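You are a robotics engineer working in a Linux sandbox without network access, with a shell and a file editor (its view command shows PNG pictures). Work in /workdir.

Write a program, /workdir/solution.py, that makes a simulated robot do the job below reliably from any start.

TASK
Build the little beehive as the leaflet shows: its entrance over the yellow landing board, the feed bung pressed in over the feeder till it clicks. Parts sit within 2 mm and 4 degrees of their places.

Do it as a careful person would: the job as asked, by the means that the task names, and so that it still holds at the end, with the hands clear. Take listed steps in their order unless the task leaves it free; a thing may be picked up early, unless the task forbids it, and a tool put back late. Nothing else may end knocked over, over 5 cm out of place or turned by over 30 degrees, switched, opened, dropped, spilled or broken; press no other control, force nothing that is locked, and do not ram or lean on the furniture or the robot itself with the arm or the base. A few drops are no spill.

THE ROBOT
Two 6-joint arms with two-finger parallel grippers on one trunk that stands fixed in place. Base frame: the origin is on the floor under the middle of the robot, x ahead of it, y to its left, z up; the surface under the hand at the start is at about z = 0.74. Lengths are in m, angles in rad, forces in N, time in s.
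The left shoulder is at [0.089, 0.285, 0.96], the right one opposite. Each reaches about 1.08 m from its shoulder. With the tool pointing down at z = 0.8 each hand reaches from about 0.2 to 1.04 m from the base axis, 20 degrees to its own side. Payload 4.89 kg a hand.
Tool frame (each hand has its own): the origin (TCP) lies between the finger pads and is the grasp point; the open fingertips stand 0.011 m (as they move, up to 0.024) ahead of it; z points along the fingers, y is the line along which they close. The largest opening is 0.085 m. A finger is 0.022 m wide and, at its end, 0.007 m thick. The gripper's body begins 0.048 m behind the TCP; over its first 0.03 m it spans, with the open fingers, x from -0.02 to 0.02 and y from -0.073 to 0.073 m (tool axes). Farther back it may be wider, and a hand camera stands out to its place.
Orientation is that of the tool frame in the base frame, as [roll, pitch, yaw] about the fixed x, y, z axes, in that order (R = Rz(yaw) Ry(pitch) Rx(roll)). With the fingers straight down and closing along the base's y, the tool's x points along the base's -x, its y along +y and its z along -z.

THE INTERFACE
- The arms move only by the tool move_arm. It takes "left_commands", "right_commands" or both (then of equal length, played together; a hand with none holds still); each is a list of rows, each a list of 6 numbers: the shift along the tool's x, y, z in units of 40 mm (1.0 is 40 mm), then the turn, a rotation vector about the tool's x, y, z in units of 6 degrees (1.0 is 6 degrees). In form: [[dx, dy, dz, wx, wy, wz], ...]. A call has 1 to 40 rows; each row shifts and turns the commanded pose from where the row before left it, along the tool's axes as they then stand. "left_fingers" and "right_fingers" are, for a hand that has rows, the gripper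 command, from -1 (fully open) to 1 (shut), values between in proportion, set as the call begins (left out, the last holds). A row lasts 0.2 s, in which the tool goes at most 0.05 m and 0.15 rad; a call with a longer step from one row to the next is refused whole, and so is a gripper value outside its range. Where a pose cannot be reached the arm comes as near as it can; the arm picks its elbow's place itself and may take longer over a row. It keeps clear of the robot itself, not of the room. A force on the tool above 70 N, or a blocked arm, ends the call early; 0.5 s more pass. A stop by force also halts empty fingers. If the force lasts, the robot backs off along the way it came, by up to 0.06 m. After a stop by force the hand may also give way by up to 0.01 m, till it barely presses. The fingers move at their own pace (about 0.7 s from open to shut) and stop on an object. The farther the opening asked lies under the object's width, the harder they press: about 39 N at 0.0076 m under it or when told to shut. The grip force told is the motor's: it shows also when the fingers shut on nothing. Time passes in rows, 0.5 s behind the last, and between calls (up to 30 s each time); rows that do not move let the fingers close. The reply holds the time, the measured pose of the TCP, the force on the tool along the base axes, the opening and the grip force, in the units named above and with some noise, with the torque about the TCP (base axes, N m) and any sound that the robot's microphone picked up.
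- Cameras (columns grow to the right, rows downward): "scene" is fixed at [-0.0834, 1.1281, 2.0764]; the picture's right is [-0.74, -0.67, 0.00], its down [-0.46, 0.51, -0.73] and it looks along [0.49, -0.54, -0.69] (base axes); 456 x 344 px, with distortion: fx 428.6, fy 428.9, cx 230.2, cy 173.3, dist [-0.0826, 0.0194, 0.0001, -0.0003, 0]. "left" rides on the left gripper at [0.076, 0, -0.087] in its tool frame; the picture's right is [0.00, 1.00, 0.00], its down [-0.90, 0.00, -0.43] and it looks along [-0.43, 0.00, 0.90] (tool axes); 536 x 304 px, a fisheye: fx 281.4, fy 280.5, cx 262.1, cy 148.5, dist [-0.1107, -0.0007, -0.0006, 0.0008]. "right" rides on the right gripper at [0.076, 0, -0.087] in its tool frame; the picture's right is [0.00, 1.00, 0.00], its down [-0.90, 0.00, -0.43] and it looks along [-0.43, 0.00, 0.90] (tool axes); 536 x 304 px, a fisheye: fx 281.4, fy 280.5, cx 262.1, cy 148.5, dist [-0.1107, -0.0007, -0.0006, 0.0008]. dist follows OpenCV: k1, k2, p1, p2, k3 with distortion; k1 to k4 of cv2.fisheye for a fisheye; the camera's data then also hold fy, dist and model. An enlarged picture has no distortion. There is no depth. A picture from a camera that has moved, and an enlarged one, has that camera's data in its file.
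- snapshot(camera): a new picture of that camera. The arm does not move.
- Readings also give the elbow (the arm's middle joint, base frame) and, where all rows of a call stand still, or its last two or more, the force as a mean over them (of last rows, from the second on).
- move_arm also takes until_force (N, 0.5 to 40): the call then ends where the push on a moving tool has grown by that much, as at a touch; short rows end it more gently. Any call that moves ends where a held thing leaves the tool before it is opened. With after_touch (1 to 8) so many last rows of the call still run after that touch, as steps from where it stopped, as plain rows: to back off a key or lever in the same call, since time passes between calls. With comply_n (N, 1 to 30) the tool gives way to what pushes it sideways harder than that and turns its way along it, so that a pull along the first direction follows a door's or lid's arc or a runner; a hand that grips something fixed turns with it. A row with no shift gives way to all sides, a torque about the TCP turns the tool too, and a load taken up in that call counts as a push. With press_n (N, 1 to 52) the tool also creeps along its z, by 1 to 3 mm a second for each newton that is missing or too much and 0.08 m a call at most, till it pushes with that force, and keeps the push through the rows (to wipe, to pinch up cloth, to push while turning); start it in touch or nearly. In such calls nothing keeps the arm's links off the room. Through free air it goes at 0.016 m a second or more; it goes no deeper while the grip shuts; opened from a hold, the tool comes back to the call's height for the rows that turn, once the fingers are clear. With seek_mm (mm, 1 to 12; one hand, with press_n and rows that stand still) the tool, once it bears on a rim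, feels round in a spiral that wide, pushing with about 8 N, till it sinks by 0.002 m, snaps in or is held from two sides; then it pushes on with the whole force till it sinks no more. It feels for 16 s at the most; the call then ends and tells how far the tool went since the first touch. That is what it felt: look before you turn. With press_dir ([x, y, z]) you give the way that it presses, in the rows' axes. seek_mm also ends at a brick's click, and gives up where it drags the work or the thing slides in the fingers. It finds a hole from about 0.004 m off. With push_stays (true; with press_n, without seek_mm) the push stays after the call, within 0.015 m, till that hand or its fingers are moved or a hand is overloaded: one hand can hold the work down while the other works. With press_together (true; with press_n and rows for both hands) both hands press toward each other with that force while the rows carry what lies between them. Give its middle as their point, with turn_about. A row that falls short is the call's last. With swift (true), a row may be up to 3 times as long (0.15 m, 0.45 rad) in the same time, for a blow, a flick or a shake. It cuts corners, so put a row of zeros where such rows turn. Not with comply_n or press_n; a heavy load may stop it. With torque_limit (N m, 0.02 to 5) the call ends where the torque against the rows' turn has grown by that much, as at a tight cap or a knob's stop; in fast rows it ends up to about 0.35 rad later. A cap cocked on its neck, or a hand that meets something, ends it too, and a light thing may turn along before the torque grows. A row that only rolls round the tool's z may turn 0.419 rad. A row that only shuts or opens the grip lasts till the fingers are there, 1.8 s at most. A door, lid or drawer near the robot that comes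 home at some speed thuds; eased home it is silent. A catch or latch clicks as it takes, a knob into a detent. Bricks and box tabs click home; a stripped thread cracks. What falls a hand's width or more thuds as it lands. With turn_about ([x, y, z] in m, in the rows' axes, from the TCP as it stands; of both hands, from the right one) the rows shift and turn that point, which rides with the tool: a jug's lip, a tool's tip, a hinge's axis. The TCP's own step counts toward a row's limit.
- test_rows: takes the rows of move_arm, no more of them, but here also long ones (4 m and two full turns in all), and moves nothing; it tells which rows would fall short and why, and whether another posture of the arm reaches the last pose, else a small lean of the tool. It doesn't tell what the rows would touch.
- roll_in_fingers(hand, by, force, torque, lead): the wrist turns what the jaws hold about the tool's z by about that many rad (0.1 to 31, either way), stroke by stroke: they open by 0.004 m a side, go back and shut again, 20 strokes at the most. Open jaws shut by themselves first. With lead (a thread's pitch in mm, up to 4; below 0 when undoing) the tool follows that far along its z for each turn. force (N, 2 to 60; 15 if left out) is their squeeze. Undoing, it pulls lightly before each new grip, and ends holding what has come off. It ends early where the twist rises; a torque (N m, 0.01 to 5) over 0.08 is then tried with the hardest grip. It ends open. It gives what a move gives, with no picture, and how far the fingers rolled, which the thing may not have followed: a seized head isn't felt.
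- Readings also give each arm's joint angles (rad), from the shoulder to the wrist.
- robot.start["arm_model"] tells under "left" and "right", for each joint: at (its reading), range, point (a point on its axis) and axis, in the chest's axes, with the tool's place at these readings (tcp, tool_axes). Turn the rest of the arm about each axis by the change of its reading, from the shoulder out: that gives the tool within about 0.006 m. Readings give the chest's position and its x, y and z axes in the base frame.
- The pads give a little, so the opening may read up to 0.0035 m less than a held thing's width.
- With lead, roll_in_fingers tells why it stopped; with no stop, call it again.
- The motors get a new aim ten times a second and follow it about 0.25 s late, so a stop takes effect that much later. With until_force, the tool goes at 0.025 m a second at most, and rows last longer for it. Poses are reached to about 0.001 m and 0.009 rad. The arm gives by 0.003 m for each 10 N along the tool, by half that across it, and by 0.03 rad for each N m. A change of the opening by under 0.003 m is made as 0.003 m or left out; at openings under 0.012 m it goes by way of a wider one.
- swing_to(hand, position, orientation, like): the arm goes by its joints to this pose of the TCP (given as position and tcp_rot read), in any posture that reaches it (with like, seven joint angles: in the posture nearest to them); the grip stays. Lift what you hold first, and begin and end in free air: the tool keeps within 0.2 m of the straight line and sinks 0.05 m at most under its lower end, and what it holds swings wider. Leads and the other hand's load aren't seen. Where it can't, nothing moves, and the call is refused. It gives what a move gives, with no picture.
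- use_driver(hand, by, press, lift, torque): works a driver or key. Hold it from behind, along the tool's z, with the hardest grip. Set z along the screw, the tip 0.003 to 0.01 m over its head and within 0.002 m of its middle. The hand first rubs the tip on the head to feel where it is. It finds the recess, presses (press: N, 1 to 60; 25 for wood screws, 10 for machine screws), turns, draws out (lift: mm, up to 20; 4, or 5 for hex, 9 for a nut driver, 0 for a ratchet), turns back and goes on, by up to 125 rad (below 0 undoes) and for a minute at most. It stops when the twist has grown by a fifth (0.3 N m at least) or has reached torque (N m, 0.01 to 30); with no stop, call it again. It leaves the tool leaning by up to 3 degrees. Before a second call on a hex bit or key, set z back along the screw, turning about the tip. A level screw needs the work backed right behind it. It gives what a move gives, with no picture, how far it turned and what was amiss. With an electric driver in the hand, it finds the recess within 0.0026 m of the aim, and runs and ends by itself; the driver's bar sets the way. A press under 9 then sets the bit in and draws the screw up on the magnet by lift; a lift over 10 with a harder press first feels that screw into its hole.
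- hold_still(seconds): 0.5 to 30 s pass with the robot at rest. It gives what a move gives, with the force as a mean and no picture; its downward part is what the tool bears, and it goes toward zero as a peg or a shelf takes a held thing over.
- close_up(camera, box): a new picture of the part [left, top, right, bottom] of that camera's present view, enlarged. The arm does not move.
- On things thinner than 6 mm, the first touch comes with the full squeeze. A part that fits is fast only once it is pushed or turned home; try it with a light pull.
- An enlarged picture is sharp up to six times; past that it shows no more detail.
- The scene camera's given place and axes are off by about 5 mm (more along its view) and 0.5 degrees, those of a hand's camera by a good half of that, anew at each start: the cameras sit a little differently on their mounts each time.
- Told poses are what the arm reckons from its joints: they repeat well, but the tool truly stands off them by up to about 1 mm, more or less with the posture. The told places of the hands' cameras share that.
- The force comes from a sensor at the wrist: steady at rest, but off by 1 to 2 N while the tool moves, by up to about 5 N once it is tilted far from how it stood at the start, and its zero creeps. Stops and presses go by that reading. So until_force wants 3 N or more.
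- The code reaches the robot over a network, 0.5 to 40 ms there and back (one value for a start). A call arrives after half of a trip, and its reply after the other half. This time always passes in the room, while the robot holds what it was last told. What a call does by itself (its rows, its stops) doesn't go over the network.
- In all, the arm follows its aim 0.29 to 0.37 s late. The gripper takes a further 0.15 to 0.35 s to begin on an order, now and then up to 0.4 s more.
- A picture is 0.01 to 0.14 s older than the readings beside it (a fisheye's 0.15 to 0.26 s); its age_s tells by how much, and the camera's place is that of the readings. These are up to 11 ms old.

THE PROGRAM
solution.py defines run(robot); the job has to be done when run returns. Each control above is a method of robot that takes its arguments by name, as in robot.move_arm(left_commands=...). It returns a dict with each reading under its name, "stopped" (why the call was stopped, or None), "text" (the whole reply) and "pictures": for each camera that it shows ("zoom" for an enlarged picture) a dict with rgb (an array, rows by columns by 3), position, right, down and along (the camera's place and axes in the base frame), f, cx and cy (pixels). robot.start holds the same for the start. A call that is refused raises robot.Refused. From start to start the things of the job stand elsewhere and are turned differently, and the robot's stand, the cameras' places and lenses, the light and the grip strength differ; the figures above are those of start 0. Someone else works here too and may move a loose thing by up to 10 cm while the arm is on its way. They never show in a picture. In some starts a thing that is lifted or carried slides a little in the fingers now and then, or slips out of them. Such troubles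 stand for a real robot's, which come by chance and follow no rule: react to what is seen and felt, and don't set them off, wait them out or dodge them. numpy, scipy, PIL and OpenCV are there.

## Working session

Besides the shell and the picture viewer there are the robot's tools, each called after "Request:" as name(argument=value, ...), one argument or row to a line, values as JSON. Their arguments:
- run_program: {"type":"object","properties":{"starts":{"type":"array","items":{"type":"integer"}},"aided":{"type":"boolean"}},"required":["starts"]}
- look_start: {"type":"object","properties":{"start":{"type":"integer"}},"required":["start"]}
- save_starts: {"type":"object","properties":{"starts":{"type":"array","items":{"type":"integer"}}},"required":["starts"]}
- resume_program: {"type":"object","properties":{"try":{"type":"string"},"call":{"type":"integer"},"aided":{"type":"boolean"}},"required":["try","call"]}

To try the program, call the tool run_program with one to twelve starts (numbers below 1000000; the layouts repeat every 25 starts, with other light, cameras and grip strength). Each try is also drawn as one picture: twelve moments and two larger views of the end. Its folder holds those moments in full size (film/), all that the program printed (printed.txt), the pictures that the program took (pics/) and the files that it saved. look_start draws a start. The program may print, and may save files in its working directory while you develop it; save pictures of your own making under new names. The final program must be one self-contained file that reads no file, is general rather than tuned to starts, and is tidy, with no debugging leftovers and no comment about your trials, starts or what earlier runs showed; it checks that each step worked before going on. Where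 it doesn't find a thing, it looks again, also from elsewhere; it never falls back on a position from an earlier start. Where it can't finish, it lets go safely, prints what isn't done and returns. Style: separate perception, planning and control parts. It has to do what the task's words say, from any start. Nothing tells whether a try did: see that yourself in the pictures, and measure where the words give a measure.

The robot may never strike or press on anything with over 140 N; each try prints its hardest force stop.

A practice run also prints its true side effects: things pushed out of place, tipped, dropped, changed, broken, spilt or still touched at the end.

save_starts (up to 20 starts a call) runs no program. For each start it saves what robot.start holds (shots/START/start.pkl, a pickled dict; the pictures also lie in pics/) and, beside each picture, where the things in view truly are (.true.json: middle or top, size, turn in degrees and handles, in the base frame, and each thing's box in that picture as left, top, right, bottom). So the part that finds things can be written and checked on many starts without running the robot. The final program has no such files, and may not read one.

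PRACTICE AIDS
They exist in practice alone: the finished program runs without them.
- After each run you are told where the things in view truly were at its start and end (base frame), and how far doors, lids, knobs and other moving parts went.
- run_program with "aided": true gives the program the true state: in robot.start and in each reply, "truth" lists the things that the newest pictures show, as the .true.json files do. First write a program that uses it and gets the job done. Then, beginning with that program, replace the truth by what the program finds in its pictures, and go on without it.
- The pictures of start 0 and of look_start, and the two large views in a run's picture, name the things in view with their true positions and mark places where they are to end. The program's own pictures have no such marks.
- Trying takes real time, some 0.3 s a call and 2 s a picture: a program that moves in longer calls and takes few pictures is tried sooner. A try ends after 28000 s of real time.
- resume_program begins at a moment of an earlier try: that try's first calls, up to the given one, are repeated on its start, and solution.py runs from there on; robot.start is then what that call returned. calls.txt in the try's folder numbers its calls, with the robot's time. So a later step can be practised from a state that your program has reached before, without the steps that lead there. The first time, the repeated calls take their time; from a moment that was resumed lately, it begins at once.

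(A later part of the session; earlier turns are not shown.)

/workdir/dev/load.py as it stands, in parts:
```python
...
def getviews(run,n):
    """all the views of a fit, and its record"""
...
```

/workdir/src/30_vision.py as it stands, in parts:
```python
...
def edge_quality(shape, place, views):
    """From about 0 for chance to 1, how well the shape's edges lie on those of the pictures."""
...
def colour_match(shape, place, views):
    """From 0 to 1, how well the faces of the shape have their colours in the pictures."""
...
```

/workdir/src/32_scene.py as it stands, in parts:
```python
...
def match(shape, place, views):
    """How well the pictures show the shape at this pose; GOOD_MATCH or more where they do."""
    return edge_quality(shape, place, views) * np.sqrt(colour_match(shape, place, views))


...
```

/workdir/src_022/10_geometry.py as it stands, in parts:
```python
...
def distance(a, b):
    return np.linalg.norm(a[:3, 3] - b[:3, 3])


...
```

Request:
run_program(
  starts=[70,71,47,48,49],
  aided=true,
)

```text
start 70: the program ran to its end; ended at 877 s after 483 calls; force stops 0; side effects: none; picture: runs/023_start70/film.png
truly, at the start (base frame, m): hive floor middle [0.89, -0.012, 0.75], turned 39.0 degrees; mesh screen middle [0.633, -0.018, 0.749], turned 6.0 degrees; hive body middle [0.923, 0.353, 0.795], turned -81.0 degrees; entrance slide middle [0.74, 0.412, 0.745], turned 93.0 degrees; division board middle [0.694, 0.178, 0.796], turned -85.0 degrees; wax frame middle [0.683, 0.316, 0.788], turned -85.0 degrees; wax frame middle [0.687, 0.27, 0.788], turned -85.0 degrees; wax frame middle [0.691, 0.224, 0.788], turned -85.0 degrees; fondant feeder middle [0.691, 0.087, 0.788], turned -88.0 degrees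; crown board middle [0.667, -0.28, 0.755], turned -91.0 degrees; cell plug middle [0.653, -0.493, 0.757], turned 173.0 degrees; hive roof middle [0.925, -0.365, 0.764], turned 84.0 degrees; feed bung middle [0.769, -0.502, 0.753], turned 87.0 degrees; frame rack middle [0.687, 0.266, 0.751], turned -85.0 degrees; bung block middle [0.695, -0.425, 0.752], turned -90.0 degrees
truly, at the end (base frame, m): hive floor middle [0.7, -0.058, 0.75], turned 0.0 degrees; hive body middle [0.701, -0.045, 0.809], turned 0.0 degrees; entrance slide middle [0.65, -0.119, 0.791], turned 0.0 degrees; wax frame middle [0.639, -0.039, 0.817], turned 0.0 degrees; wax frame middle [0.675, -0.038, 0.817], turned 0.0 degrees; crown board middle [0.701, -0.039, 0.875], turned 0.0 degrees; cell plug middle [0.657, -0.039, 0.87], turned 172.0 degrees; hive roof middle [0.701, -0.038, 0.892], turned 0.0 degrees; feed bung middle [0.761, -0.039, 0.875], turned 87.0 degrees; bung block middle [0.695, -0.425, 0.752], turned -90.0 degrees; frame rack middle [0.687, 0.266, 0.751], turned -85.0 degrees
Trying again, as the wax frame doesn't show at its seat
Trying again, as the wax frame doesn't show at its seat
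The hive is built.

start 71: the program ran to its end; ended at 827 s after 450 calls; force stops 0; side effects: none; picture: runs/023_start71/film.png
truly, at the start (base frame, m): hive floor middle [0.872, 0.169, 0.75], turned 102.0 degrees; mesh screen middle [0.673, 0.087, 0.749], turned 128.0 degrees; hive body middle [0.888, 0.403, 0.795], turned -2.0 degrees; entrance slide middle [0.657, 0.604, 0.745], turned 144.0 degrees; division board middle [0.691, 0.326, 0.796], turned -94.0 degrees; wax frame middle [0.701, 0.464, 0.788], turned -94.0 degrees; wax frame middle [0.697, 0.418, 0.788], turned -94.0 degrees; wax frame middle [0.694, 0.372, 0.788], turned -94.0 degrees; fondant feeder middle [0.688, 0.209, 0.788], turned -67.0 degrees; crown board middle [0.69, -0.115, 0.755], turned -90.0 degrees; cell plug middle [0.588, 0.019, 0.757], turned 144.0 degrees; hive roof middle [0.891, -0.204, 0.764], turned -107.0 degrees; feed bung middle [0.725, -0.304, 0.753], turned 100.0 degrees; bung block middle [0.666, -0.27, 0.752], turned -81.0 degrees; frame rack middle [0.697, 0.414, 0.751], turned -94.0 degrees
truly, at the end (base frame, m): hive floor middle [0.704, -0.099, 0.75], turned 15.0 degrees; hive body middle [0.701, -0.086, 0.809], turned 15.0 degrees; entrance slide middle [0.671, -0.17, 0.791], turned 15.0 degrees; wax frame middle [0.675, -0.088, 0.817], turned -165.0 degrees; crown board middle [0.7, -0.081, 0.875], turned 15.0 degrees; cell plug middle [0.657, -0.092, 0.87], turned 159.0 degrees; hive roof middle [0.7, -0.08, 0.892], turned -165.0 degrees; feed bung middle [0.758, -0.065, 0.875], turned 145.0 degrees; bung block middle [0.666, -0.27, 0.752], turned -81.0 degrees; frame rack middle [0.697, 0.414, 0.751], turned -94.0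 degrees
Trying again, as the crown board doesn't sit in the fingers as it should
The hive is built.

start 47: the program ran to its end; ended at 878 s after 505 calls; force stops 0; side effects: none; picture: runs/023_start47/film.png
truly, at the start (base frame, m): hive floor middle [0.966, -0.007, 0.75], turned 94.0 degrees; mesh screen middle [0.807, -0.132, 0.749], turned -87.0 degrees; hive body middle [0.942, 0.307, 0.795], turned 133.0 degrees; entrance slide middle [0.676, 0.387, 0.745], turned -60.0 degrees; division board middle [0.728, 0.159, 0.796], turned -91.0 degrees; wax frame middle [0.731, 0.297, 0.788], turned -91.0 degrees; wax frame middle [0.73, 0.251, 0.788], turned -91.0 degrees; wax frame middle [0.729, 0.205, 0.788], turned -91.0 degrees; fondant feeder middle [0.729, 0.062, 0.788], turned 27.0 degrees; crown board middle [0.773, -0.303, 0.755], turned -89.0 degrees; cell plug middle [0.659, -0.419, 0.757], turned 123.0 degrees; hive roof middle [0.96, -0.291, 0.764], turned -89.0 degrees; feed bung middle [0.868, -0.529, 0.753], turned 32.0 degrees; frame rack middle [0.73, 0.247, 0.751], turned -91.0 degrees; bung block middle [0.866, -0.485, 0.752], turned -93.0 degrees
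truly, at the end (base frame, m): hive floor middle [0.762, -0.018, 0.75], turned 0.0 degrees; mesh screen middle [0.735, 0.0, 0.763], turned 0.0 degrees; hive body middle [0.761, -0.005, 0.809], turned 1.0 degrees; entrance slide middle [0.712, -0.079, 0.791], turned 0.0 degrees; division board middle [0.798, 0.002, 0.808], turned -179.0 degrees; wax frame middle [0.699, 0.0, 0.817], turned -180.0 degrees; wax frame middle [0.735, 0.0, 0.817], turned -180.0 degrees; wax frame middle [0.771, 0.0, 0.817], turned -179.0 degrees; fondant feeder middle [0.826, 0.0, 0.808], turned 2.0 degrees; crown board middle [0.761, 0.001, 0.875], turned 1.0 degrees; cell plug middle [0.718, 0.001, 0.87], turned 124.0 degrees; hive roof middle [0.762, 0.001, 0.892], turned -179.0 degrees; feed bung middle [0.821, 0.002, 0.875], turned -29.0 degrees; frame rack middle [0.73, 0.247, 0.751], turned -91.0 degrees
Trying again, as the feed bung doesn't sit in the fingers as it should
The hive is built.

start 48: the program ran to its end; ended at 873 s after 469 calls; force stops 0; side effects: none; picture: runs/023_start48/film.png
truly, at the start (base frame, m): hive floor middle [0.993, 0.166, 0.75], turned 142.0 degrees; mesh screen middle [0.744, 0.031, 0.749], turned -59.0 degrees; hive body middle [0.95, 0.422, 0.795], turned -23.0 degrees; entrance slide middle [0.713, 0.583, 0.745], turned -50.0 degrees; division board middle [0.735, 0.282, 0.796], turned -90.0 degrees; wax frame middle [0.735, 0.42, 0.788], turned -90.0 degrees; wax frame middle [0.735, 0.374, 0.788], turned -90.0 degrees; wax frame middle [0.735, 0.328, 0.788], turned -90.0 degrees; fondant feeder middle [0.745, 0.16, 0.788], turned 177.0 degrees; crown board middle [0.729, -0.153, 0.755], turned -84.0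 degrees; cell plug middle [0.824, -0.391, 0.757], turned 85.0 degrees; hive roof middle [0.945, -0.165, 0.764], turned -83.0 degrees; feed bung middle [0.827, -0.336, 0.753], turned -8.0 degrees; bung block middle [0.745, -0.325, 0.752], turned -90.0 degrees; frame rack middle [0.735, 0.37, 0.751], turned -90.0 degrees
truly, at the end (base frame, m): hive floor middle [0.759, 0.081, 0.75], turned 90.0 degrees; hive body middle [0.745, 0.082, 0.809], turned 90.0 degrees; wax frame middle [0.74, 0.02, 0.817], turned -90.0 degrees; fondant feeder middle [0.74, 0.147, 0.808], turned -90.0 degrees; crown board middle [0.739, 0.083, 0.875], turned 90.0 degrees; cell plug middle [0.74, 0.039, 0.87], turned 84.0 degrees; hive roof middle [0.738, 0.084, 0.892], turned -90.0 degrees; feed bung middle [0.739, 0.143, 0.875], turned 83.0 degrees; frame rack middle [0.735, 0.369, 0.751], turned -90.0 degrees; bung block middle [0.745, -0.325, 0.752], turned -90.0 degrees
Trying again, as the floor slipped out of the fingers
The hive is built.

start 49: the program ran to its end; ended at 844 s after 471 calls; force stops 0; side effects: none; picture: runs/023_start49/film.png
truly, at the start (base frame, m): hive floor middle [0.927, -0.019, 0.75], turned -64.0 degrees; mesh screen middle [0.699, -0.116, 0.749], turned 95.0 degrees; hive body middle [0.948, 0.296, 0.795], turned 65.0 degrees; entrance slide middle [0.727, 0.429, 0.745], turned -172.0 degrees; division board middle [0.748, 0.172, 0.796], turned -83.0 degrees; wax frame middle [0.732, 0.309, 0.788], turned -83.0 degrees; wax frame middle [0.737, 0.263, 0.788], turned -83.0 degrees; wax frame middle [0.743, 0.218, 0.788], turned -83.0 degrees; fondant feeder middle [0.709, 0.032, 0.788], turned -32.0 degrees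; crown board middle [0.748, -0.286, 0.755], turned -88.0 degrees; cell plug middle [0.827, -0.549, 0.757], turned -137.0 degrees; hive roof middle [0.941, -0.281, 0.764], turned -88.0 degrees; feed bung middle [0.77, -0.12, 0.753], turned -16.0 degrees; bung block middle [0.745, -0.425, 0.752], turned -90.0 degrees; frame rack middle [0.738, 0.259, 0.751], turned -83.0 degrees
truly, at the end (base frame, m): hive floor middle [0.761, -0.002, 0.75], turned -90.0 degrees; mesh screen middle [0.78, 0.024, 0.763], turned 90.0 degrees; hive body middle [0.775, -0.002, 0.809], turned -90.0 degrees; entrance slide middle [0.701, 0.048, 0.791], turned -90.0 degrees; division board middle [0.78, -0.039, 0.808], turned -90.0 degrees; wax frame middle [0.781, 0.06, 0.817], turned -90.0 degrees; wax frame middle [0.781, 0.024, 0.817], turned -90.0 degrees; wax frame middle [0.781, -0.012, 0.817], turned -90.0 degrees; fondant feeder middle [0.78, -0.067, 0.808], turned 91.0 degrees; crown board middle [0.781, -0.001, 0.875], turned -90.0 degrees; cell plug middle [0.781, 0.043, 0.87], turned -137.0 degrees; hive roof middle [0.78, -0.002, 0.892], turned -90.0 degrees; feed bung middle [0.781, -0.061, 0.875], turned -15.0 degrees; bung block middle [0.745, -0.425, 0.752], turned -90.0 degrees; frame rack middle [0.738, 0.259, 0.751], turned -84.0 degrees
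The hive is built.
```

```bash
cd /workdir; cp -r src src_023; grep -n -B8 -A14 MISHAP runs/023_start70/log.txt | cut -c1-170
```

```text
68-STEP wax frame left tilt 0 cost 2.8 t=439.5
69-  #37 update wax frame q0.36 d[ 0.1  0.3 -0. ] r[-0.  -0.  -0.3] | err[-0.6  0.6  0.6] yaw -0.8 tilt 0
70-  #38 grasped wax frame q0.54 d[-0.3  1.8 -0. ] r[-0.3 -0.  -0.3] | err[0.4 1.4 0.4] yaw -0.5 tilt 1
71-    bias [-0.3  0.   1. ] [-0.  -0.3  0. ]
72-  #39 held 0.43* 0.44 0.49 wax frame q0.43 d[-0.1  0.1 -0.3] r[ 0.  -0.1 -0. ] | err[-0.2  0.9 -0.1] yaw -0.1 tilt 1
73-  #40 update body q0.43 d[-0.8  1.4  0. ] r[0.  0.  0.1] | err[-0.7  1.   0. ] yaw -0.1 tilt 0
74-  lowered: over -0.7 of 88, off [-0.3 -0.2] F [0.2 0.3 0.6]
75-  #41 inspect wax frame q0.09 d[1.2 1.2 0. ] r[-0.   0.   0.5] | err[ 0.5  1.8 -0.5] yaw 0.5 tilt 0
76:MISHAP the wax frame doesn't show at its seat 488.4
77-  group floor q0.29 moved [ 0.  -1.4 -0.1]
78-  group rack q0.24 moved [ 0.2 -0.3 -0. ]
79-  locate wax frame q0.18 (needs 0.22) [ 0.619 -0.443  0.748]
80-STEP wax frame left tilt 0 cost 1.7 t=521.7
81-  #42 update wax frame q0.38 d[ 0.3 -0.3  0. ] r[-0.  -0.  -0.2] | err[-0.1 -0.   0.7] yaw -0.7 tilt 0
82-  #43 grasped wax frame q0.65 d[-0.3  1.1 -0. ] r[ 0.1 -0.  -0.2] | err[-0.2  1.1  0.3] yaw -0.5 tilt 0
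83-    bias [-0.2  0.   0.9] [-0.  -0.3  0. ]
84-  #44 held 0.51* 0.54 0.55 wax frame q0.51 d[-0.   0.2 -0.2] r[-0.  -0.1  0. ] | err[-0.7  0.1 -0.2] yaw -0.4 tilt 0
85-  #45 update body q0.40 d[-0.   1.2 -0. ] r[ 0.   0.  -0.1] | err[-0.7  0.9 -0.1] yaw -0.2 tilt 0
86-  lowered: over 1.3 of 88, off [0.5 0.6] F [ 0.2 -0.6  1.6]
87-  #46 inspect wax frame q0.12 d[-0.1  2.   0. ] r[-0.  -0.   0.1] | err[-0.8  1.4 -0.6] yaw -0.1 tilt 0
88-STEP wax frame left tilt 0 cost 3.7 t=574.2
89-  #47 update wax frame q0.49 d[ 0.1 -0.6  0. ] r[-0.  -0.  -0.7] | err[ 0.5 -0.1  0.7] yaw -0.6 tilt 0
90-  #48 grasped wax frame q0.63 d[ 0.1  0.6 -0. ] r[ 0.  -0.  -0.2] | err[-0.4  0.5  0.3] yaw -0.4 tilt 0
91-    bias [-0.5  0.1  0.1] [-0.   1.2 -0. ]
92-  #49 held 0.54 0.70* 0.70 wax frame q0.70 d[ 1.   0.  -1.5] r[ 0.   1.7 -0. ] | err[ 0.7  0.7 -1.2] yaw -0.3 tilt 0
93-  #50 update body q0.42 d[-0.2  0.3 -0.1] r[ 0.  0. -0.] | err[-1.   1.2 -0.2] yaw -0.2 tilt 0
94-  lowered: over 0.6 of 88, off [ 0.9 -0.3] F [-0.5 -0.3  0.9]
95-  #51 inspect wax frame q0.03 d[-0.1  1.4  0. ] r[ 0.   0.  -1.4] | err[-0.   2.3 -0.6] yaw -1.6 tilt 0
96:MISHAP the wax frame doesn't show at its seat 618.8
97-  group floor q0.27 moved [ 0.5 -1.2  0.1]
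98-  group rack q0.26 moved [ 0.1  0.1 -0.1]
99-  locate wax frame q0.07 (needs 0.22) [ 0.535 -0.564  0.74 ]
100-STEP crown board right tilt 0 cost 0.3 t=654.2
101-  #52 update body q0.35 d[ 0.9  0.1 -0. ] r[ 0.  0. -0.] | err[ 0.5  0.  -0.2] yaw -0.0 tilt 0
102-  #53 update crown board q0.59 d[0.  0.2 0.1] r[ 0. -0. -0.] | err[-0.2 -0.  -0.1] yaw -0.1 tilt 0
103-  #54 grasped crown board q0.61 d[-0.4 -1.  -0.1] r[-0.   0.1 -0.1] | err[-0.2 -0.1  0. ] yaw -0.0 tilt 0
104-    bias [-0.1  0.   0.2] [0.1 0.1 0. ]
105-  #55 held 0.47* 0.48 0.48 crown board q0.47 d[-0.1  0.  -0.1] r[-0.1  0.1 -0.2] | err[ 0.7  0.1 -0.3] yaw 0.3 tilt 0
106-  lowered: over 0.3 of 4, off [-0.2 -0.1] F [1.  0.4 2.1]
107-  #56 inspect crown board q0.42 d[-0.  -0.1  0.1] r[ 0.  -0.  -0.2] | err[ 0.5 -0.5 -0.1] yaw -0.2 tilt 0
108-STEP feed bung right tilt 0 cost 1.2 t=710.9
109-  #57 update feed bung q0.49 d[-0.1  0.3 -0.1] r[ 0.  0. -0.] | err[ 0.1 -0.9 -0.1] yaw 3.0 tilt 0
110-  #58 grasped feed bung q0.46 d[-0.9  0.6  0. ] r[-0.1  0.  -0. ] | err[-1.4 -0.2  1.1] yaw 3.0 tilt 0
```

```bash
cd /workdir; for s in 71 47 48; do echo == $s; grep -n -B4 -A9 MISHAP runs/023_start$s/log.txt | cut -c1-170; done
```

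```text
== 71
14-shift crown board left to [0.895 0.6  ] cost 0.3
15-  #2 update crown board q0.57 d[ 0.5 -0.2 -0.1] r[ 0.   0.  -0.1] | err[ 0.4 -0.5 -0.1] yaw -0.0 tilt 0
16-  #3 grasped crown board q0.07 d[-1.6  0.2 -0. ] r[ 0.1 -0.  -0.1] | err[27.9 -0.3  0.2] yaw 0.0 tilt 0
17-    bias [ 3.3 -0.1  0.3] [-0.   0.8  0.1]
18:MISHAP the crown board doesn't sit in the fingers as it should 105.0
19-  fallen crown board heights [0] [0.1  0.12 0.13 0.16 0.23 0.5 ]
20-  #4 fallen h-0 tilt 0 crown board q0.50 d[27.9  0.5 -0.1] r[ 0.  -0.   0.1] | err[-0.   0.2 -0.2] yaw 0.2 tilt 0
21-shift crown board left to [0.895 0.6  ] cost 0.3
22-  #5 update crown board q0.59 d[ 0.6 -0.3 -0.1] r[ 0.   0.  -0.2] | err[ 0.6 -0.1 -0.4] yaw -0.0 tilt 0
23-  #6 grasped crown board q0.67 d[-0.4 -0.2 -0. ] r[-0.1  0.  -0.1] | err[-1.  -0.3  0.4] yaw 0.1 tilt 0
24-    bias [-0. -0.  0.] [-0.1 -0.2 -0. ]
25-  #7 held 0.60* 0.60 0.60 crown board q0.60 d[0.  0.1 0.2] r[-0.2  0.  -0.1] | err[-0.6 -0.4  0.4] yaw 0.3 tilt 0
26-shift floor left to [ 0.7  -0.08] cost 0.3
27-  #8 update floor q0.54 d[ 0.2  0.  -0.1] r[-0.  0.  0.] | err[ 0.4  0.  -0.3] yaw 0.2 tilt 0
== 47
113-STEP feed bung right tilt 15 cost 2.5 t=668.8
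114-  #65 update feed bung q0.27 d[ 0.3  0.2 -0.3] r[ 0. -0. -0.] | err[-0.   0.4 -0.4] yaw -2.0 tilt 0
115-  #66 grasped feed bung q0.09 d[-1.   0.5  0.3] r[-0.1  0.  -0.2] | err[-1.   0.5  1.7] yaw -1.8 tilt 0
116-    bias [-1.3 -0.2  1.6] [ 0.4 -2.7 -0. ]
117:MISHAP the feed bung doesn't sit in the fingers as it should 692.0
118-  fallen feed bung heights [0] [0.02 0.02 0.09 0.1  0.24 0.24]
119-  #67 fallen h-1 tilt 0 feed bung q0.24 d[ 0.4 -1.2 -0.1] r[ 0. -0. -0.] | err[-0.1  0.3 -1.6] yaw -1.8 tilt 0
120-STEP feed bung right tilt 15 cost 2.6 t=709.9
121-  #68 update feed bung q0.28 d[ 0.2  0.6 -0.2] r[ 0. -0. -0.] | err[ 0.1  0.9 -1.7] yaw -1.8 tilt 0
122-  #69 grasped feed bung q0.13 d[-0.9  1.2  0.2] r[-0.1  0.  -0.2] | err[-1.3  0.   2.1] yaw -0.6 tilt 0
123-    bias [ 0.5 -0.1 -1.3] [-0.   2.7  0. ]
124-  #70 held 0.23* 0.26 0.22 feed bung q0.23 d[0.  0.1 0.1] r[-1.   0.4 -0. ] | err[-1.4 -0.5  1.4] yaw -0.4 tilt 1
125-  #71 update crown board q0.54 d[0.1 0.7 0.2] r[ 0.  -0.   0.1] | err[ 0.   0.7 -0.5] yaw -0.3 tilt 0
126-  lowered: over 7.6 of 11, off [0.2 0.1] F [ 0.5  0.  -0.4]
== 48
24-shift floor left to [0.74 0.08] cost 2.1
25-  #8 update floor q0.46 d[-0.3 -0.4 -0.2] r[ 0.  0. -0.] | err[ 0.   0.  -0.3] yaw -0.4 tilt 0
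26-  #9 grasped floor q0.38 d[ 0.3  1.7 -0.7] r[-0.6 -0.   0. ] | err[ 0.5  0.3 -0.4] yaw -0.4 tilt 0
27-    bias [ 0.1 -0.2  0.4] [-0.8  0.5  0. ]
28:MISHAP the floor slipped out of the fingers 196.9
29-  fallen floor heights [0] [0.06 0.1  0.11 0.15 0.33 0.34]
30-  #10 fallen h-0 tilt 0 floor q0.34 d[ 11.5   3.9 -24.9] r[-0.   0.3  2.5] | err[ 0.3  0.4 -0.4] yaw 0.4 tilt 0
31-shift floor right to [0.74 0.08] cost 0.0
32-  #11 update floor q0.49 d[-0.4 -0.4 -0.2] r[ 0.   0.  -0.3] | err[-0.1 -0.  -0.6] yaw 0.1 tilt 0
33-  #12 grasped floor q0.48 d[ 0.2 -1.3  0.1] r[-0.   0.1  0.2] | err[-0.8 -0.3  0.7] yaw -0.1 tilt 0
34-    bias [ 0.1  0.2 -0.4] [ 0.1 -0.2 -0.1]
35-  #13 held 0.52* 0.51 0.51 floor q0.52 d[ 0.1 -0.1  0.2] r[-0.1  0.   0. ] | err[-0.6  0.2  0.8] yaw -0.1 tilt 0
36-STEP mesh screen right tilt 0 cost 0.8 t=258.9
37-  #14 update mesh screen q0.49 d[-0.2 -0.7  0.1] r[-0. -0.  0.] | err[0.8 0.3 0.1] yaw 0.0 tilt 0
```

```bash
cd /workdir/dev; cat v1.py; python3 v1.py 023_start70 41 46 51 ; cp /tmp/a.png /tmp/b.png; python3 v1.py 023_start47 65 66 69 70
```

```text
from load import *
ims=[]
for n in map(int,sys.argv[2:]):
    vs,kind,before,after,d=getviews(sys.argv[1],n)
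    for v in vs[:3]:
        v.hidden=v.hidden[:1]; ims.append(overlay(v,[(kind.shape,after)],1))
tile(ims,3)
```

View /tmp/b.png

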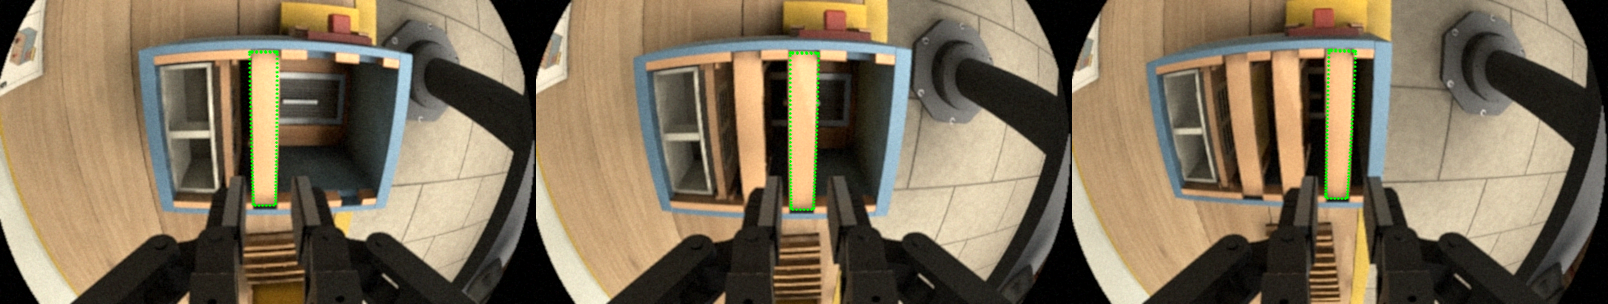

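View /tmp/a.png

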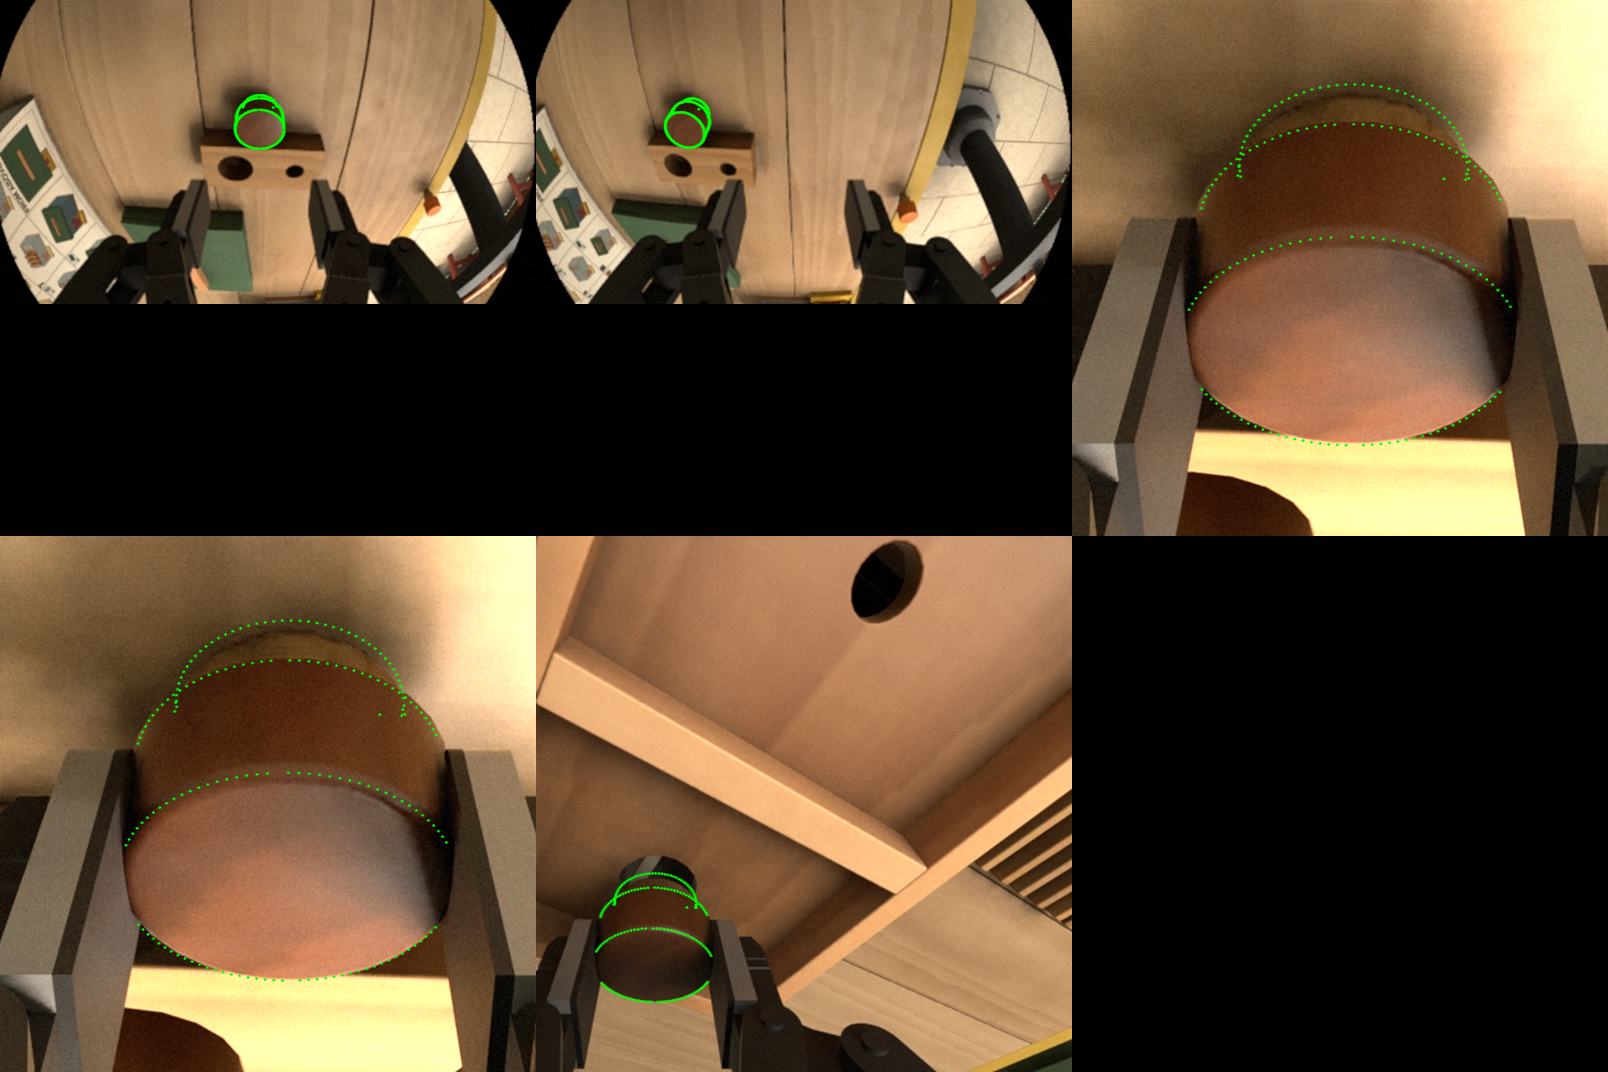

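```bash
cd /workdir; cat src/30_vision.py src/33_hold.py
```

```text
# ======================================================================================
# Perception: pictures and fitting models to their edges
# ======================================================================================


# Colour of each material against the table's: log red/green, log green/blue and log brightness,
# then how far each of the three may stray.
TONES = {
    "table": (0.0, 0.0, 0.0, 0.05, 0.07, 0.6), "wood": (0.09, 0.07, 0.0, 0.055, 0.085, 0.7),
    "orange": (0.38, 0.54, -0.15, 0.12, 0.19, 0.7), "red": (0.67, 0.03, -0.4, 0.17, 0.14, 0.8),
    "slot": (0.58, 0.0, -0.8, 0.25, 0.15, 0.5), "brown": (0.23, 0.09, -0.7, 0.06, 0.11, 0.7),
    "white": (-0.13, -0.13, 0.3, 0.045, 0.06, 0.7), "blue": (-0.38, -0.35, -0.4, 0.12, 0.12, 0.8),
    "green": (-0.4, 0.02, -0.5, 0.11, 0.12, 0.7), "yellow": (0.04, 0.77, -0.1, 0.08, 0.2, 0.7),
    "wax": (0.18, 0.75, -0.7, 0.13, 0.35, 0.9), "steel": (-0.19, -0.24, 0.3, 0.05, 0.06, 0.6),
    "grid": (-0.18, -0.21, 0.0, 0.045, 0.055, 0.5), "black": (0.02, 0.03, -1.0, 0.18, 0.25, 0.45),
    "zinc": (0.0, 0.0, -0.6, 0.15, 0.2, 0.6),
}


class Camera:
    """What has been learnt about a camera: how it sits on its mount and how it sees the table."""

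    def __init__(self):
        self.mount = np.eye(4)
        self.table_tone = np.array([0.21, 0.32, 0.0])


class View:
    """A picture from a hand's camera, with the tool's pose and the opening at which it was taken."""

    def __init__(self, picture, source, hand, tool, opening):
        self.source, self.hand, self.tool, self.opening = source, hand, tool, opening
        self.told = tool @ CAMERA_IN_TOOL
        self.focal = np.array([picture["f"], picture.get("fy", picture["f"])])
        self.middle = np.array([picture["cx"], picture["cy"]])
        self.model, self.dist = picture.get("model"), picture.get("dist")
        self.rgb = picture["rgb"]
        self.hidden = [(hand_shape(opening, False), tool)]
        self._gradients = None, None

    @property
    def camera(self):
        return self.told @ self.source.mount

    @property
    def eye(self):
        return self.camera[:3, 3]

    def project(self, points, camera=None):
        local = apply(inverse(self.camera if camera is None else camera), points)
        flat, depth = local[..., :2], local[..., 2:]
        if self.model == "fisheye":
            radius = np.linalg.norm(flat, axis=-1, keepdims=True) + 1e-12
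            angle = np.minimum(np.arctan2(radius, depth), 1.6)
            flat = flat / radius * angle * (1 + sum(k * angle ** (2 * i + 2) for i, k in enumerate(self.dist)))
        else:
            flat = flat / np.maximum(depth, 1e-4)
        return flat * self.focal + self.middle

    def covers(self, pixels, border=3):
        rows, columns = self.rgb.shape[:2]
        inside = (pixels > border).all(-1) & (pixels < [columns - 1 - border, rows - 1 - border]).all(-1)
        if self.model == "fisheye":
            inside &= np.linalg.norm((pixels - self.middle) / self.focal, axis=-1) < 0.88
        return inside

    def sees(self, points, skip=None):
        """Which points are in the picture and not behind any of the things in `hidden`."""
        seen = self.covers(self.project(points))
        for shape, place in self.hidden:
            if shape is not skip and seen.any():
                back = inverse(place)
                seen[seen] = ~shape.hides(apply(back, points[seen]), apply(back, self.eye), MM)
        return seen

    def slant(self, point):
        """How far from straight down the camera looks at the point."""
        return np.arccos(unit(self.eye - point)[2])

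    def pixels_per_metre(self, point):
        local = apply(inverse(self.camera), point)
        return self.focal[0] / (np.linalg.norm(local) if self.model == "fisheye" else max(local[2], 0.02))

    def gradients(self, blur):
        """Column and row gradients of the logarithm of each colour."""
        blur = max(0.8, round(blur * 2) / 2)
        if blur != self._gradients[0]:
            image = np.log(cv2.GaussianBlur(self.rgb.astype(np.float32), (0, 0), blur) + float(0.2 * self.rgb.mean()))
            grey = image.mean(2, keepdims=True)
            image = grey + 2.0 * (image - grey)
            self._gradients = blur, [cv2.Sobel(image, cv2.CV_32F, *d, ksize=1, scale=blur) for d in ((1, 0), (0, 1))]
        return self._gradients[1]

    def tones(self):
        """The picture as log red/green, log green/blue and log brightness against the usual one."""
        image = np.log(cv2.GaussianBlur(self.rgb.astype(np.float32), (0, 0), 0.9) + 3)
        rows, columns = image.shape[:2]
        brightness = image.mean(2)
        brightness -= np.percentile(brightness[:3 * rows // 4, columns // 6:5 * columns // 6], 60)
        return np.dstack([image[..., 0] - image[..., 1], image[..., 1] - image[..., 2], brightness])

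    def likeness(self, tones, material):
        """From 0 to 1, how well tones of this picture match the material."""
        usual, stray = np.reshape(TONES[material], (2, 3))
        off = (tones - np.float32(self.source.table_tone + usual)) / np.float32(stray)
        return np.exp(np.square(off) @ np.full(3, -0.5, np.float32))


def sample(image, pixels):
    """Bilinear samples of the image at pixels of the shape (rows, columns, 2)."""
    return cv2.remap(image, np.ascontiguousarray(pixels, np.float32), None, cv2.INTER_LINEAR)


class EdgeProfiles:
    """Edge strength across each visible model edge of one part in one view."""
    STEP = 0.5

    def __init__(self, view, shape, place, reach, most=1500):
        self.view = view
        points, tangents = shape.outline(apply(inverse(place), view.eye))
        seen = view.sees(apply(place, points), skip=shape)
        seen = np.flatnonzero(seen)[::seen.sum() // most + 1]
        points, tangents = points[seen], tangents[seen]
        pixels = view.project(apply(place, points))
        along = view.project(apply(place, points + MM * tangents)) - pixels
        self.scale = view.pixels_per_metre(apply(place, shape.centre))
        length = np.linalg.norm(along, axis=1)
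        long_enough = length > 0.25 * MM * self.scale
        self.points, self.tangents, self.pixels = points[long_enough], tangents[long_enough], pixels[long_enough]
        along = along[long_enough] / length[long_enough, None]
        self.share = self._shares()
        self.normals = along[:, ::-1] * [1, -1]
        half = int(max(reach * self.scale, 3) / self.STEP) + 1
        self.offsets = np.arange(-half, half + 1) * self.STEP
        self.strength = np.zeros((len(self.points), len(self.offsets)), np.float32)
        if len(self.points):
            gx, gy = view.gradients(0.2 * MM * self.scale)
            line = self.pixels[:, None] + self.offsets[:, None] * self.normals[:, None]
            spread = max(1.0, 0.8 * MM * self.scale)
            nx, ny = self.normals[:, 0, None, None], self.normals[:, 1, None, None]
            across = sum(nx * sample(gx, line + k * spread * along[:, None])
                         + ny * sample(gy, line + k * spread * along[:, None]) for k in (-1, 0, 1)) / 3
            self.strength = np.linalg.norm(across, axis=2)
        self._find_peaks()

    def _shares(self):
        """The weight of each point. Those of one edge err together, so a long edge counts little more than a short."""
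        lines = np.round(np.c_[np.cross(self.points, self.tangents) / (0.1 * MM), 10 * np.abs(self.tangents)])
        _, line, counts = np.unique(lines, axis=0, return_inverse=True, return_counts=True)
        return 1 / (0.4 + counts[line.ravel()] / 14)

    def _find_peaks(self):
        before, here, after = self.strength[:, :-2], self.strength[:, 1:-1], self.strength[:, 2:]
        is_peak = (here > before) & (here >= after) & (here > 0.015)
        self.peak_weight = np.where(is_peak, here ** 2 / (here ** 2 + 0.06 ** 2), 0.0)
        bend = np.minimum(before - 2 * here + after, -1e-9)
        self.peak_offset = self.offsets[1:-1] + self.STEP * np.clip(0.5 * (before - after) / bend, -1, 1)

    def moved(self, place, camera=None):
        """How far each edge point lies along its normal from where it was sampled, in pixels."""
        return ((self.view.project(apply(place, self.points), camera) - self.pixels) * self.normals).sum(1)

    def pull(self, moved, spread):
        """For each edge point the offset of the picture's edge that it belongs to, and a weight."""
        sigma = max(spread * self.scale, 0.6)
        weights = self.peak_weight * np.exp(-0.5 * ((self.peak_offset - moved[:, None]) / sigma) ** 2)
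        total = weights.sum(1)
        return (weights * self.peak_offset).sum(1) / (total + 1e-9), total / (total + 0.25), sigma

    def equations(self, moved_at, x, spread):
        """Normal equations for the step from x that brings the edge points onto the picture's edges."""
        moved, slopes = slopes_of(moved_at, x)
        target, weight, sigma = self.pull(moved, spread)
        weighted = slopes * weight * self.share * 0.25 / sigma ** 2
        return weighted @ slopes.T, weighted @ (target - moved)

    def closeness(self, spread):
        """For each edge point and offset, from 0 to 1, how clearly the picture has an edge near there."""
        sigma = max(spread * self.scale, 0.7) / self.STEP
        padded = np.pad(self.peak_weight, ((0, 0), (1, 1)))
        result = padded.copy()
        for k in range(1, min(int(2.5 * sigma) + 1, padded.shape[1])):
            faded = padded * np.exp(-0.5 * (k / sigma) ** 2)
            result[:, k:] = np.maximum(result[:, k:], faded[:, :-k])
            result[:, :-k] = np.maximum(result[:, :-k], faded[:, k:])
        return result

    def look_up(self, table, moved):
        columns = np.clip(np.round((moved - self.offsets[0]) / self.STEP).astype(int), 0, len(self.offsets) - 1)
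        return table[np.arange(len(table)), columns]


SCHEDULE = ((3 * MM, 1.0 * MM), (2 * MM, 0.5 * MM))


def leeway_of(shifts, turns):
    """How far a pose may be off: three shifts in mm and three turns in degrees."""
    return np.r_[np.multiply(shifts, MM), np.multiply(turns, DEG)]


STANDING = leeway_of((9, 9, 0.15), (0.05, 0.05, 6))
STANDING_NEAR = leeway_of((3, 3, 0.15), (0.05, 0.05, 2))


def slopes_of(moved_at, x):
    moved = moved_at(x)
    return moved, np.array([moved_at(x + d) - moved for d in 1e-5 * np.eye(len(x))]) / 1e-5


def likeliest_change(profiles, placed, leeway):
    """Tries many changes within the leeway, then ever nearer to the best, with the edges' motion taken as linear."""
    random = np.random.default_rng(0)
    motions = [slopes_of(lambda x: edges.moved(placed(x)), np.zeros(6)) for edges in profiles]
    tries = np.vstack([np.zeros(6), random.uniform(-1, 1, (3000, 6))])
    for spread, scatter in ((1.2 * MM, 0.12), (0.8 * MM, 0.05), (0.5 * MM, 0.0)):
        score = sum(edges.look_up(edges.closeness(spread), moved + (tries * leeway) @ slopes) @ edges.share
                    for edges, (moved, slopes) in zip(profiles, motions))
        best = tries[np.argsort(-score * (1 - 0.01 * (tries ** 2).sum(1)))[:25]]
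        tries = np.vstack([best, np.repeat(best, 40, axis=0) + scatter * random.normal(size=(1000, 6))])
    return best[0] * leeway


def edge_quality(shape, place, views):
    """From about 0 for chance to 1, how well the shape's edges lie on those of the pictures."""
    here, chance, shares = [], [], []
    for edges in (EdgeProfiles(view, shape, place, 5 * MM) for view in views):
        table = edges.closeness(0.5 * MM)
        here.extend(edges.look_up(table, np.zeros(len(table))))
        chance.extend(table.mean(1))
        shares.extend(edges.share)
    if len(here) <= 12:
        return 0.0
    here, chance = np.average([here, chance], axis=1, weights=shares)
    return (here - chance) / (1 - chance)


def fit_pose(shape, start, views, leeway, pivot=None, axes=np.eye(3)):
    """The pose within the leeway of start at which the shape's edges lie on those of the pictures.

    The leeway counts along the axes and about the pivot."""
    pivot = apply(start, shape.centre) if pivot is None else pivot

    def placed(x):
        return nudged(start, np.r_[axes @ x[:3], axes @ x[3:]], pivot)

    reach = min(np.linalg.norm(leeway[:3]) + shape.radius * leeway[3:].max(), 25 * MM)
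    change = likeliest_change([EdgeProfiles(view, shape, start, reach, most=350) for view in views], placed, leeway)
    for reach, spread in SCHEDULE:
        profiles = [EdgeProfiles(view, shape, placed(change), reach) for view in views]
        for _ in range(5):
            normal, right = np.diag(leeway ** -2.0), -change / leeway ** 2
            for edges in profiles:
                matrix, vector = edges.equations(lambda x: edges.moved(placed(x)), change, spread)
                normal, right = normal + matrix, right + vector
            change = change + 1.3 * np.linalg.solve(normal, right)
    return placed(change)


def locate_camera(views):
    """Corrects where a hand's camera sits on its mount, from how it sees the pads of the wide open fingers.
    A fit can slide along the fingers; the right one has the end of the pads' light flanks where the picture has it."""
    views = [copy.copy(view) for view in views]
    for view in views:
        view.hidden, view.told = [], CAMERA_IN_TOOL

    def step_in_brightness(place):
        light, dark = (apply(place, MM * np.array([[(11, y, z) for y in (-48, -45.5, 45.5, 48)]]))
                       for z in (-24.4, -28.4))
        return np.mean([(sample(view.tones, view.project(light)) - sample(view.tones, view.project(dark)))[..., 2]
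                        for view in views])

    camera = views[0].camera
    rough = fit_pose(OPEN_PADS, np.eye(4), views, leeway_of((8, 8, 13), (0.2, 0.2, 0.4)), camera[:3, 3], camera[:3, :3])
    fits = [fit_pose(OPEN_PADS, shifted(rough, slid * MM * UP), views, leeway_of((1, 1, 1), (0.05, 0.05, 0.3)))
            for slid in range(-9, 13, 3)]
    pads = max(fits, key=lambda place: edge_quality(OPEN_PADS, place, views) + 0.3 * step_in_brightness(place))
    views[0].source.mount = inverse(CAMERA_IN_TOOL) @ inverse(pads) @ camera


def aim_cameras(standing, views):
    """Corrects how the hand cameras are turned on their mounts, from pictures of parts that stand on the table.

    standing: a list of [shape, pose]; the poses are refined along with the cameras."""
    sources = list({id(view.source): view.source for view in views}.values())
    leeway = np.r_[np.tile(leeway_of((0.03, 0.03, 0.06), (0.3, 0.3, 0.1)), len(sources)),
                   np.tile([20 * MM, 20 * MM, 10 * DEG], len(standing))]
    mounts, places = [source.mount for source in sources], [place for _, place in standing]

    def mounted(c, x):
        return mounts[c] @ nudged(np.eye(4), x, inverse(CAMERA_IN_TOOL)[:3, 3])

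    def placed(k, x):
        return nudged(places[k], np.array([x[0], x[1], 0, 0, 0, x[2]]))

    change = np.zeros(len(leeway))
    for reach, spread in ((9 * MM, 4 * MM), (7 * MM, 3 * MM), (5 * MM, 2 * MM)) + SCHEDULE + SCHEDULE[-1:]:
        pairs = []
        for (k, (shape, place)), view in itertools.product(enumerate(standing), views):
            if view.covers(view.project(apply(place, shape.centre))) and view.slant(place[:3, 3]) < 50 * DEG:
                c = sources.index(view.source)
                slots = np.r_[6 * c + np.arange(6), 6 * len(sources) + 3 * k + np.arange(3)]
                pairs.append((EdgeProfiles(view, shape, place, reach), c, k, slots))
        for _ in range(3):
            normal, right = np.diag(leeway ** -2.0), -change / leeway ** 2
            for edges, c, k, slots in pairs:
                matrix, vector = edges.equations(
                    lambda x: edges.moved(placed(k, x[6:]), edges.view.told @ mounted(c, x[:6])), change[slots], spread)
                normal[np.ix_(slots, slots)] += matrix
                right[slots] += vector
            change = change + 1.3 * np.linalg.solve(normal, right)
        for c, source in enumerate(sources):
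            source.mount = mounted(c, change[6 * c:6 * c + 6])
        for k, entry in enumerate(standing):
            entry[1] = placed(k, change[6 * len(sources) + 3 * k:])


def colour_match(shape, place, views):
    """From 0 to 1, how well the faces of the shape have their colours in the pictures."""
    matches = {}
    for view in views:
        points, materials = shape.patches(apply(inverse(place), view.eye))
        points = apply(place, points)
        seen = view.sees(points, skip=shape)
        for material in np.unique(materials[seen]):
            tones = sample(view.tones, view.project(points[seen & (materials == material)])[None])[0]
            matches.setdefault(material, []).extend(view.likeness(tones, material))
    weights = [np.sqrt(len(values)) for values in matches.values()]
    return np.average([np.mean(values) for values in matches.values()], weights=weights) if matches else 0.0


# ======================================================================================
# Perception: how a thing sits in the fingers
# ======================================================================================

AS_GRIPPED = leeway_of((2, 0.7, 0.1), (0.05, 0.05, 0.3))
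GRIPPED_ASIDE = leeway_of((9, 2, 0.1), (0.05, 0.05, 2))
FIRM_IN_HAND = leeway_of((0.5, 0.5, 0.05), (0.8, 0.3, 0.3))
SLID_DOWN = leeway_of((0.5, 0.8, 9), (0.8, 2.5, 0.4))
LOOSE_IN_HAND = leeway_of((4, 1, 4), (1, 4, 0.5))
SLID_ANYHOW = leeway_of((14, 1.5, 12), (1.5, 18, 1))
IN_OTHER_HAND = leeway_of((5, 5, 2), (3, 3, 3))


def level_axes(tool):
    """Level across the fingers' closing line, level along it, and up."""
    closing = unit(tool[:3, 1] * [1, 1, 0])
    return np.c_[np.cross(closing, UP), closing, UP]


@dataclasses.dataclass
class Hold:
    """A thing in a hand: its pose in the tool's frame, the opening it gave, and where it came from.

    One picture tells badly how far off a thing is. It is `gauged` once it has been measured in the fingers while
    still standing at a known height; `bias` then leads from the pose that a picture suggests to the true one."""
    thing: Thing
    grip: Grip
    in_hand: np.ndarray
    opening: float
    origin: np.ndarray
    gauged: bool = False
    bias: np.ndarray = dataclasses.field(default_factory=lambda: np.eye(4))

    def gauge(self, tool, views):
        """Measures the thing just gripped, which still stands where it stood. Tells whether it is there."""
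        thing = self.thing
        if tilt_of(thing.pose) > 2 * DEG:
            return self.measure(tool, views)
        fits = [fit_pose(thing.shape, tool @ self.in_hand, views, leeway, tool[:3, 3], level_axes(tool))
                for leeway in (AS_GRIPPED, GRIPPED_ASIDE)]
        quality, place = plainest(thing.shape, fits, views)
        dbg_fit('grasped', thing, place, views, quality, tool, self) #DEBUG
        self.in_hand, thing.pose, self.gauged = inverse(tool) @ place, place, True
        self.bias = self.in_hand @ inverse(self._fit(tool, place, views, LOOSE_IN_HAND)) @ tool
        dbg('    bias', (apply(self.bias, [0, 0, 0.02]) / MM - [0, 0, 20]).round(1), (rot_vector(self.bias[:3, :3]) / DEG).round(1)) #DEBUG
        return quality > thing.least_match

    def measure(self, tool, views):
        """Measures how the thing sits in the fingers now. Tells whether it was seen there."""
        shape, expected = self.thing.shape, tool @ inverse(self.bias) @ self.in_hand
        firm = self._fit(tool, expected, views, FIRM_IN_HAND)
        free = self._fit(tool, self._fit(tool, expected, views, SLID_ANYHOW), views, LOOSE_IN_HAND)
        if self.gauged:
            lower = shifted(expected, -7 * MM * UP)
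            slid = fit_pose(shape, lower, views, SLID_DOWN, self._pads(tool), level_axes(tool))
            quality, place = plainest(shape, [firm, slid], views)
            if match(shape, free, views) > 1.3 * quality + 0.05:
                quality, place = match(shape, free, views), free
            tag = 'held' + ''.join(' %.2f%s' % (match(shape, f, views), '*' * (f is place)) for f in (firm, slid, free)) #DEBUG
            place = self._in_line(tool, tool @ self.bias @ inverse(tool) @ place, views[0].eye)
        else:
            loose = self._fit(tool, expected, views, LOOSE_IN_HAND)
            quality, place = plainest(shape, [firm, loose, free], views)
            tag = 'held' + ''.join(' %.2f%s' % (match(shape, f, views), '+' * (f is place)) for f in (firm, loose, free)) #DEBUG
        dbg_fit(tag, self.thing, place, views, quality, tool, self) #DEBUG
        if quality > POOR_MATCH:
            self.in_hand, self.thing.pose = inverse(tool) @ place, place
        return quality > POOR_MATCH

    def _pads(self, tool):
        return apply(tool, [0, 0, fingertip_ahead(self.grip.width) - 6 * MM])

    def _fit(self, tool, start, views, leeway):
        return fit_pose(self.thing.shape, start, views, leeway, self._pads(tool), tool[:3, :3])

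    def _in_line(self, tool, place, eye):
        """The pose moved along the line of sight so as to take back most of any level shift between the pads.
        Things slide down in the fingers, not sideways."""
        pads, level = self._pads(tool), level_axes(tool)[:, 0]
        sideways = (apply(place @ inverse(tool @ self.in_hand), pads) - pads) @ level
        sight = unit(apply(place, self.thing.shape.centre) - eye)
        return shifted(place, -sight * sideways * (sight @ level) / ((sight @ level) ** 2 + 0.15))
```

```bash
cd /workdir/dev; export OMP_NUM_THREADS=1; cat > q1.py <<'E'
from load import *
import re
# edge and colour share of the weakest true fits in recent runs
rows=[]
for d in sorted(glob.glob('/workdir/runs/02[1-9]_start*')):
    run=os.path.basename(d)
    if run[-2:] in ('45','46'): continue
    for l in open(d+'/log.txt'):
        m=re.match(r'\s+#(\d+) (\w+) .*q(-?[\d.]+) d.*err\[(.*)\]',l)
        if m and float(m[3])<0.2:
            err=np.abs(np.array(m[4].split(),float)).max()
            vs,kind,before,after,_=getviews(run,int(m[1]))
            for v in vs: v.hidden=[h for h in v.hidden if not (len(h[0].low)==len(kind.shape.low) and np.allclose(h[0].low,kind.shape.low) and distance(h[1],before)<0.004)]
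            print(run,m[1],m[2],kind.name,m[3],'err',err,'edge %.2f colour %.2f'%(edge_quality(kind.shape,after,vs),colour_match(kind.shape,after,vs)))
E
python3 q1.py
```

```text
021_start37 30 inspect entrance slide 0.15 err 0.1 edge 0.55 colour 0.08
021_start37 45 inspect wax frame 0.12 err 1.7 edge 0.22 colour 0.32
021_start37 50 inspect wax frame 0.14 err 2.5 edge 0.22 colour 0.39
021_start37 55 inspect wax frame 0.14 err 2.3 edge 0.19 colour 0.54
021_start38 48 inspect wax frame 0.15 err 1.1 edge 0.23 colour 0.44
021_start38 53 inspect wax frame 0.16 err 1.3 edge 0.22 colour 0.54
021_start38 58 inspect wax frame 0.19 err 2.0 edge 0.23 colour 0.68
021_start39 41 inspect wax frame 0.17 err 1.4 edge 0.26 colour 0.44
021_start41 44 inspect wax frame 0.17 err 1.7 edge 0.25 colour 0.47
021_start41 49 inspect wax frame 0.19 err 1.4 edge 0.22 colour 0.74
022_start40 42 inspect wax frame 0.16 err 1.5 edge 0.23 colour 0.50
022_start40 51 inspect wax frame 0.10 err 1.7 edge 0.13 colour 0.60
022_start40 56 inspect wax frame 0.18 err 1.2 edge 0.21 colour 0.75
022_start43 20 update entrance slide 0.13 err 5.0 edge 0.14 colour 0.88
022_start43 32 inspect entrance slide 0.13 err 0.8 edge 0.45 colour 0.08
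022_start43 47 inspect wax frame 0.14 err 1.5 edge 0.23 colour 0.35
022_start43 57 inspect wax frame 0.18 err 1.4 edge 0.23 colour 0.61
022_start44 30 inspect entrance slide 0.14 err 0.6 edge 0.48 colour 0.09
022_start44 45 inspect wax frame 0.18 err 1.4 edge 0.27 colour 0.44
023_start47 26 inspect entrance slide 0.15 err 0.8 edge 0.48 colour 0.10
023_start47 47 inspect wax frame 0.14 err 2.3 edge 0.22 colour 0.41
023_start47 52 inspect wax frame 0.16 err 2.3 edge 0.22 colour 0.54
023_start47 59 inspect wax frame 0.17 err 2.9 edge 0.20 colour 0.70
023_start47 66 grasped feed bung 0.09 err 1.7 edge 0.50 colour 0.03
023_start47 69 grasped feed bung 0.13 err 2.1 edge 0.55 colour 0.05
023_start48 55 inspect wax frame 0.19 err 1.4 edge 0.22 colour 0.79
023_start48 63 held feed bung 0.12 err 1.0 edge 0.52 colour 0.15
023_start70 26 inspect entrance slide 0.19 err 0.8 edge 0.56 colour 0.11
023_start70 41 inspect wax frame 0.09 err 1.8 edge 0.14 colour 0.37
023_start70 46 inspect wax frame 0.12 err 1.4 edge 0.18 colour 0.45
023_start70 51 inspect wax frame 0.03 err 2.3 edge 0.04 colour 0.59
023_start71 3 grasped crown board 0.07 err 27.9 edge 0.09 colour 0.59
```

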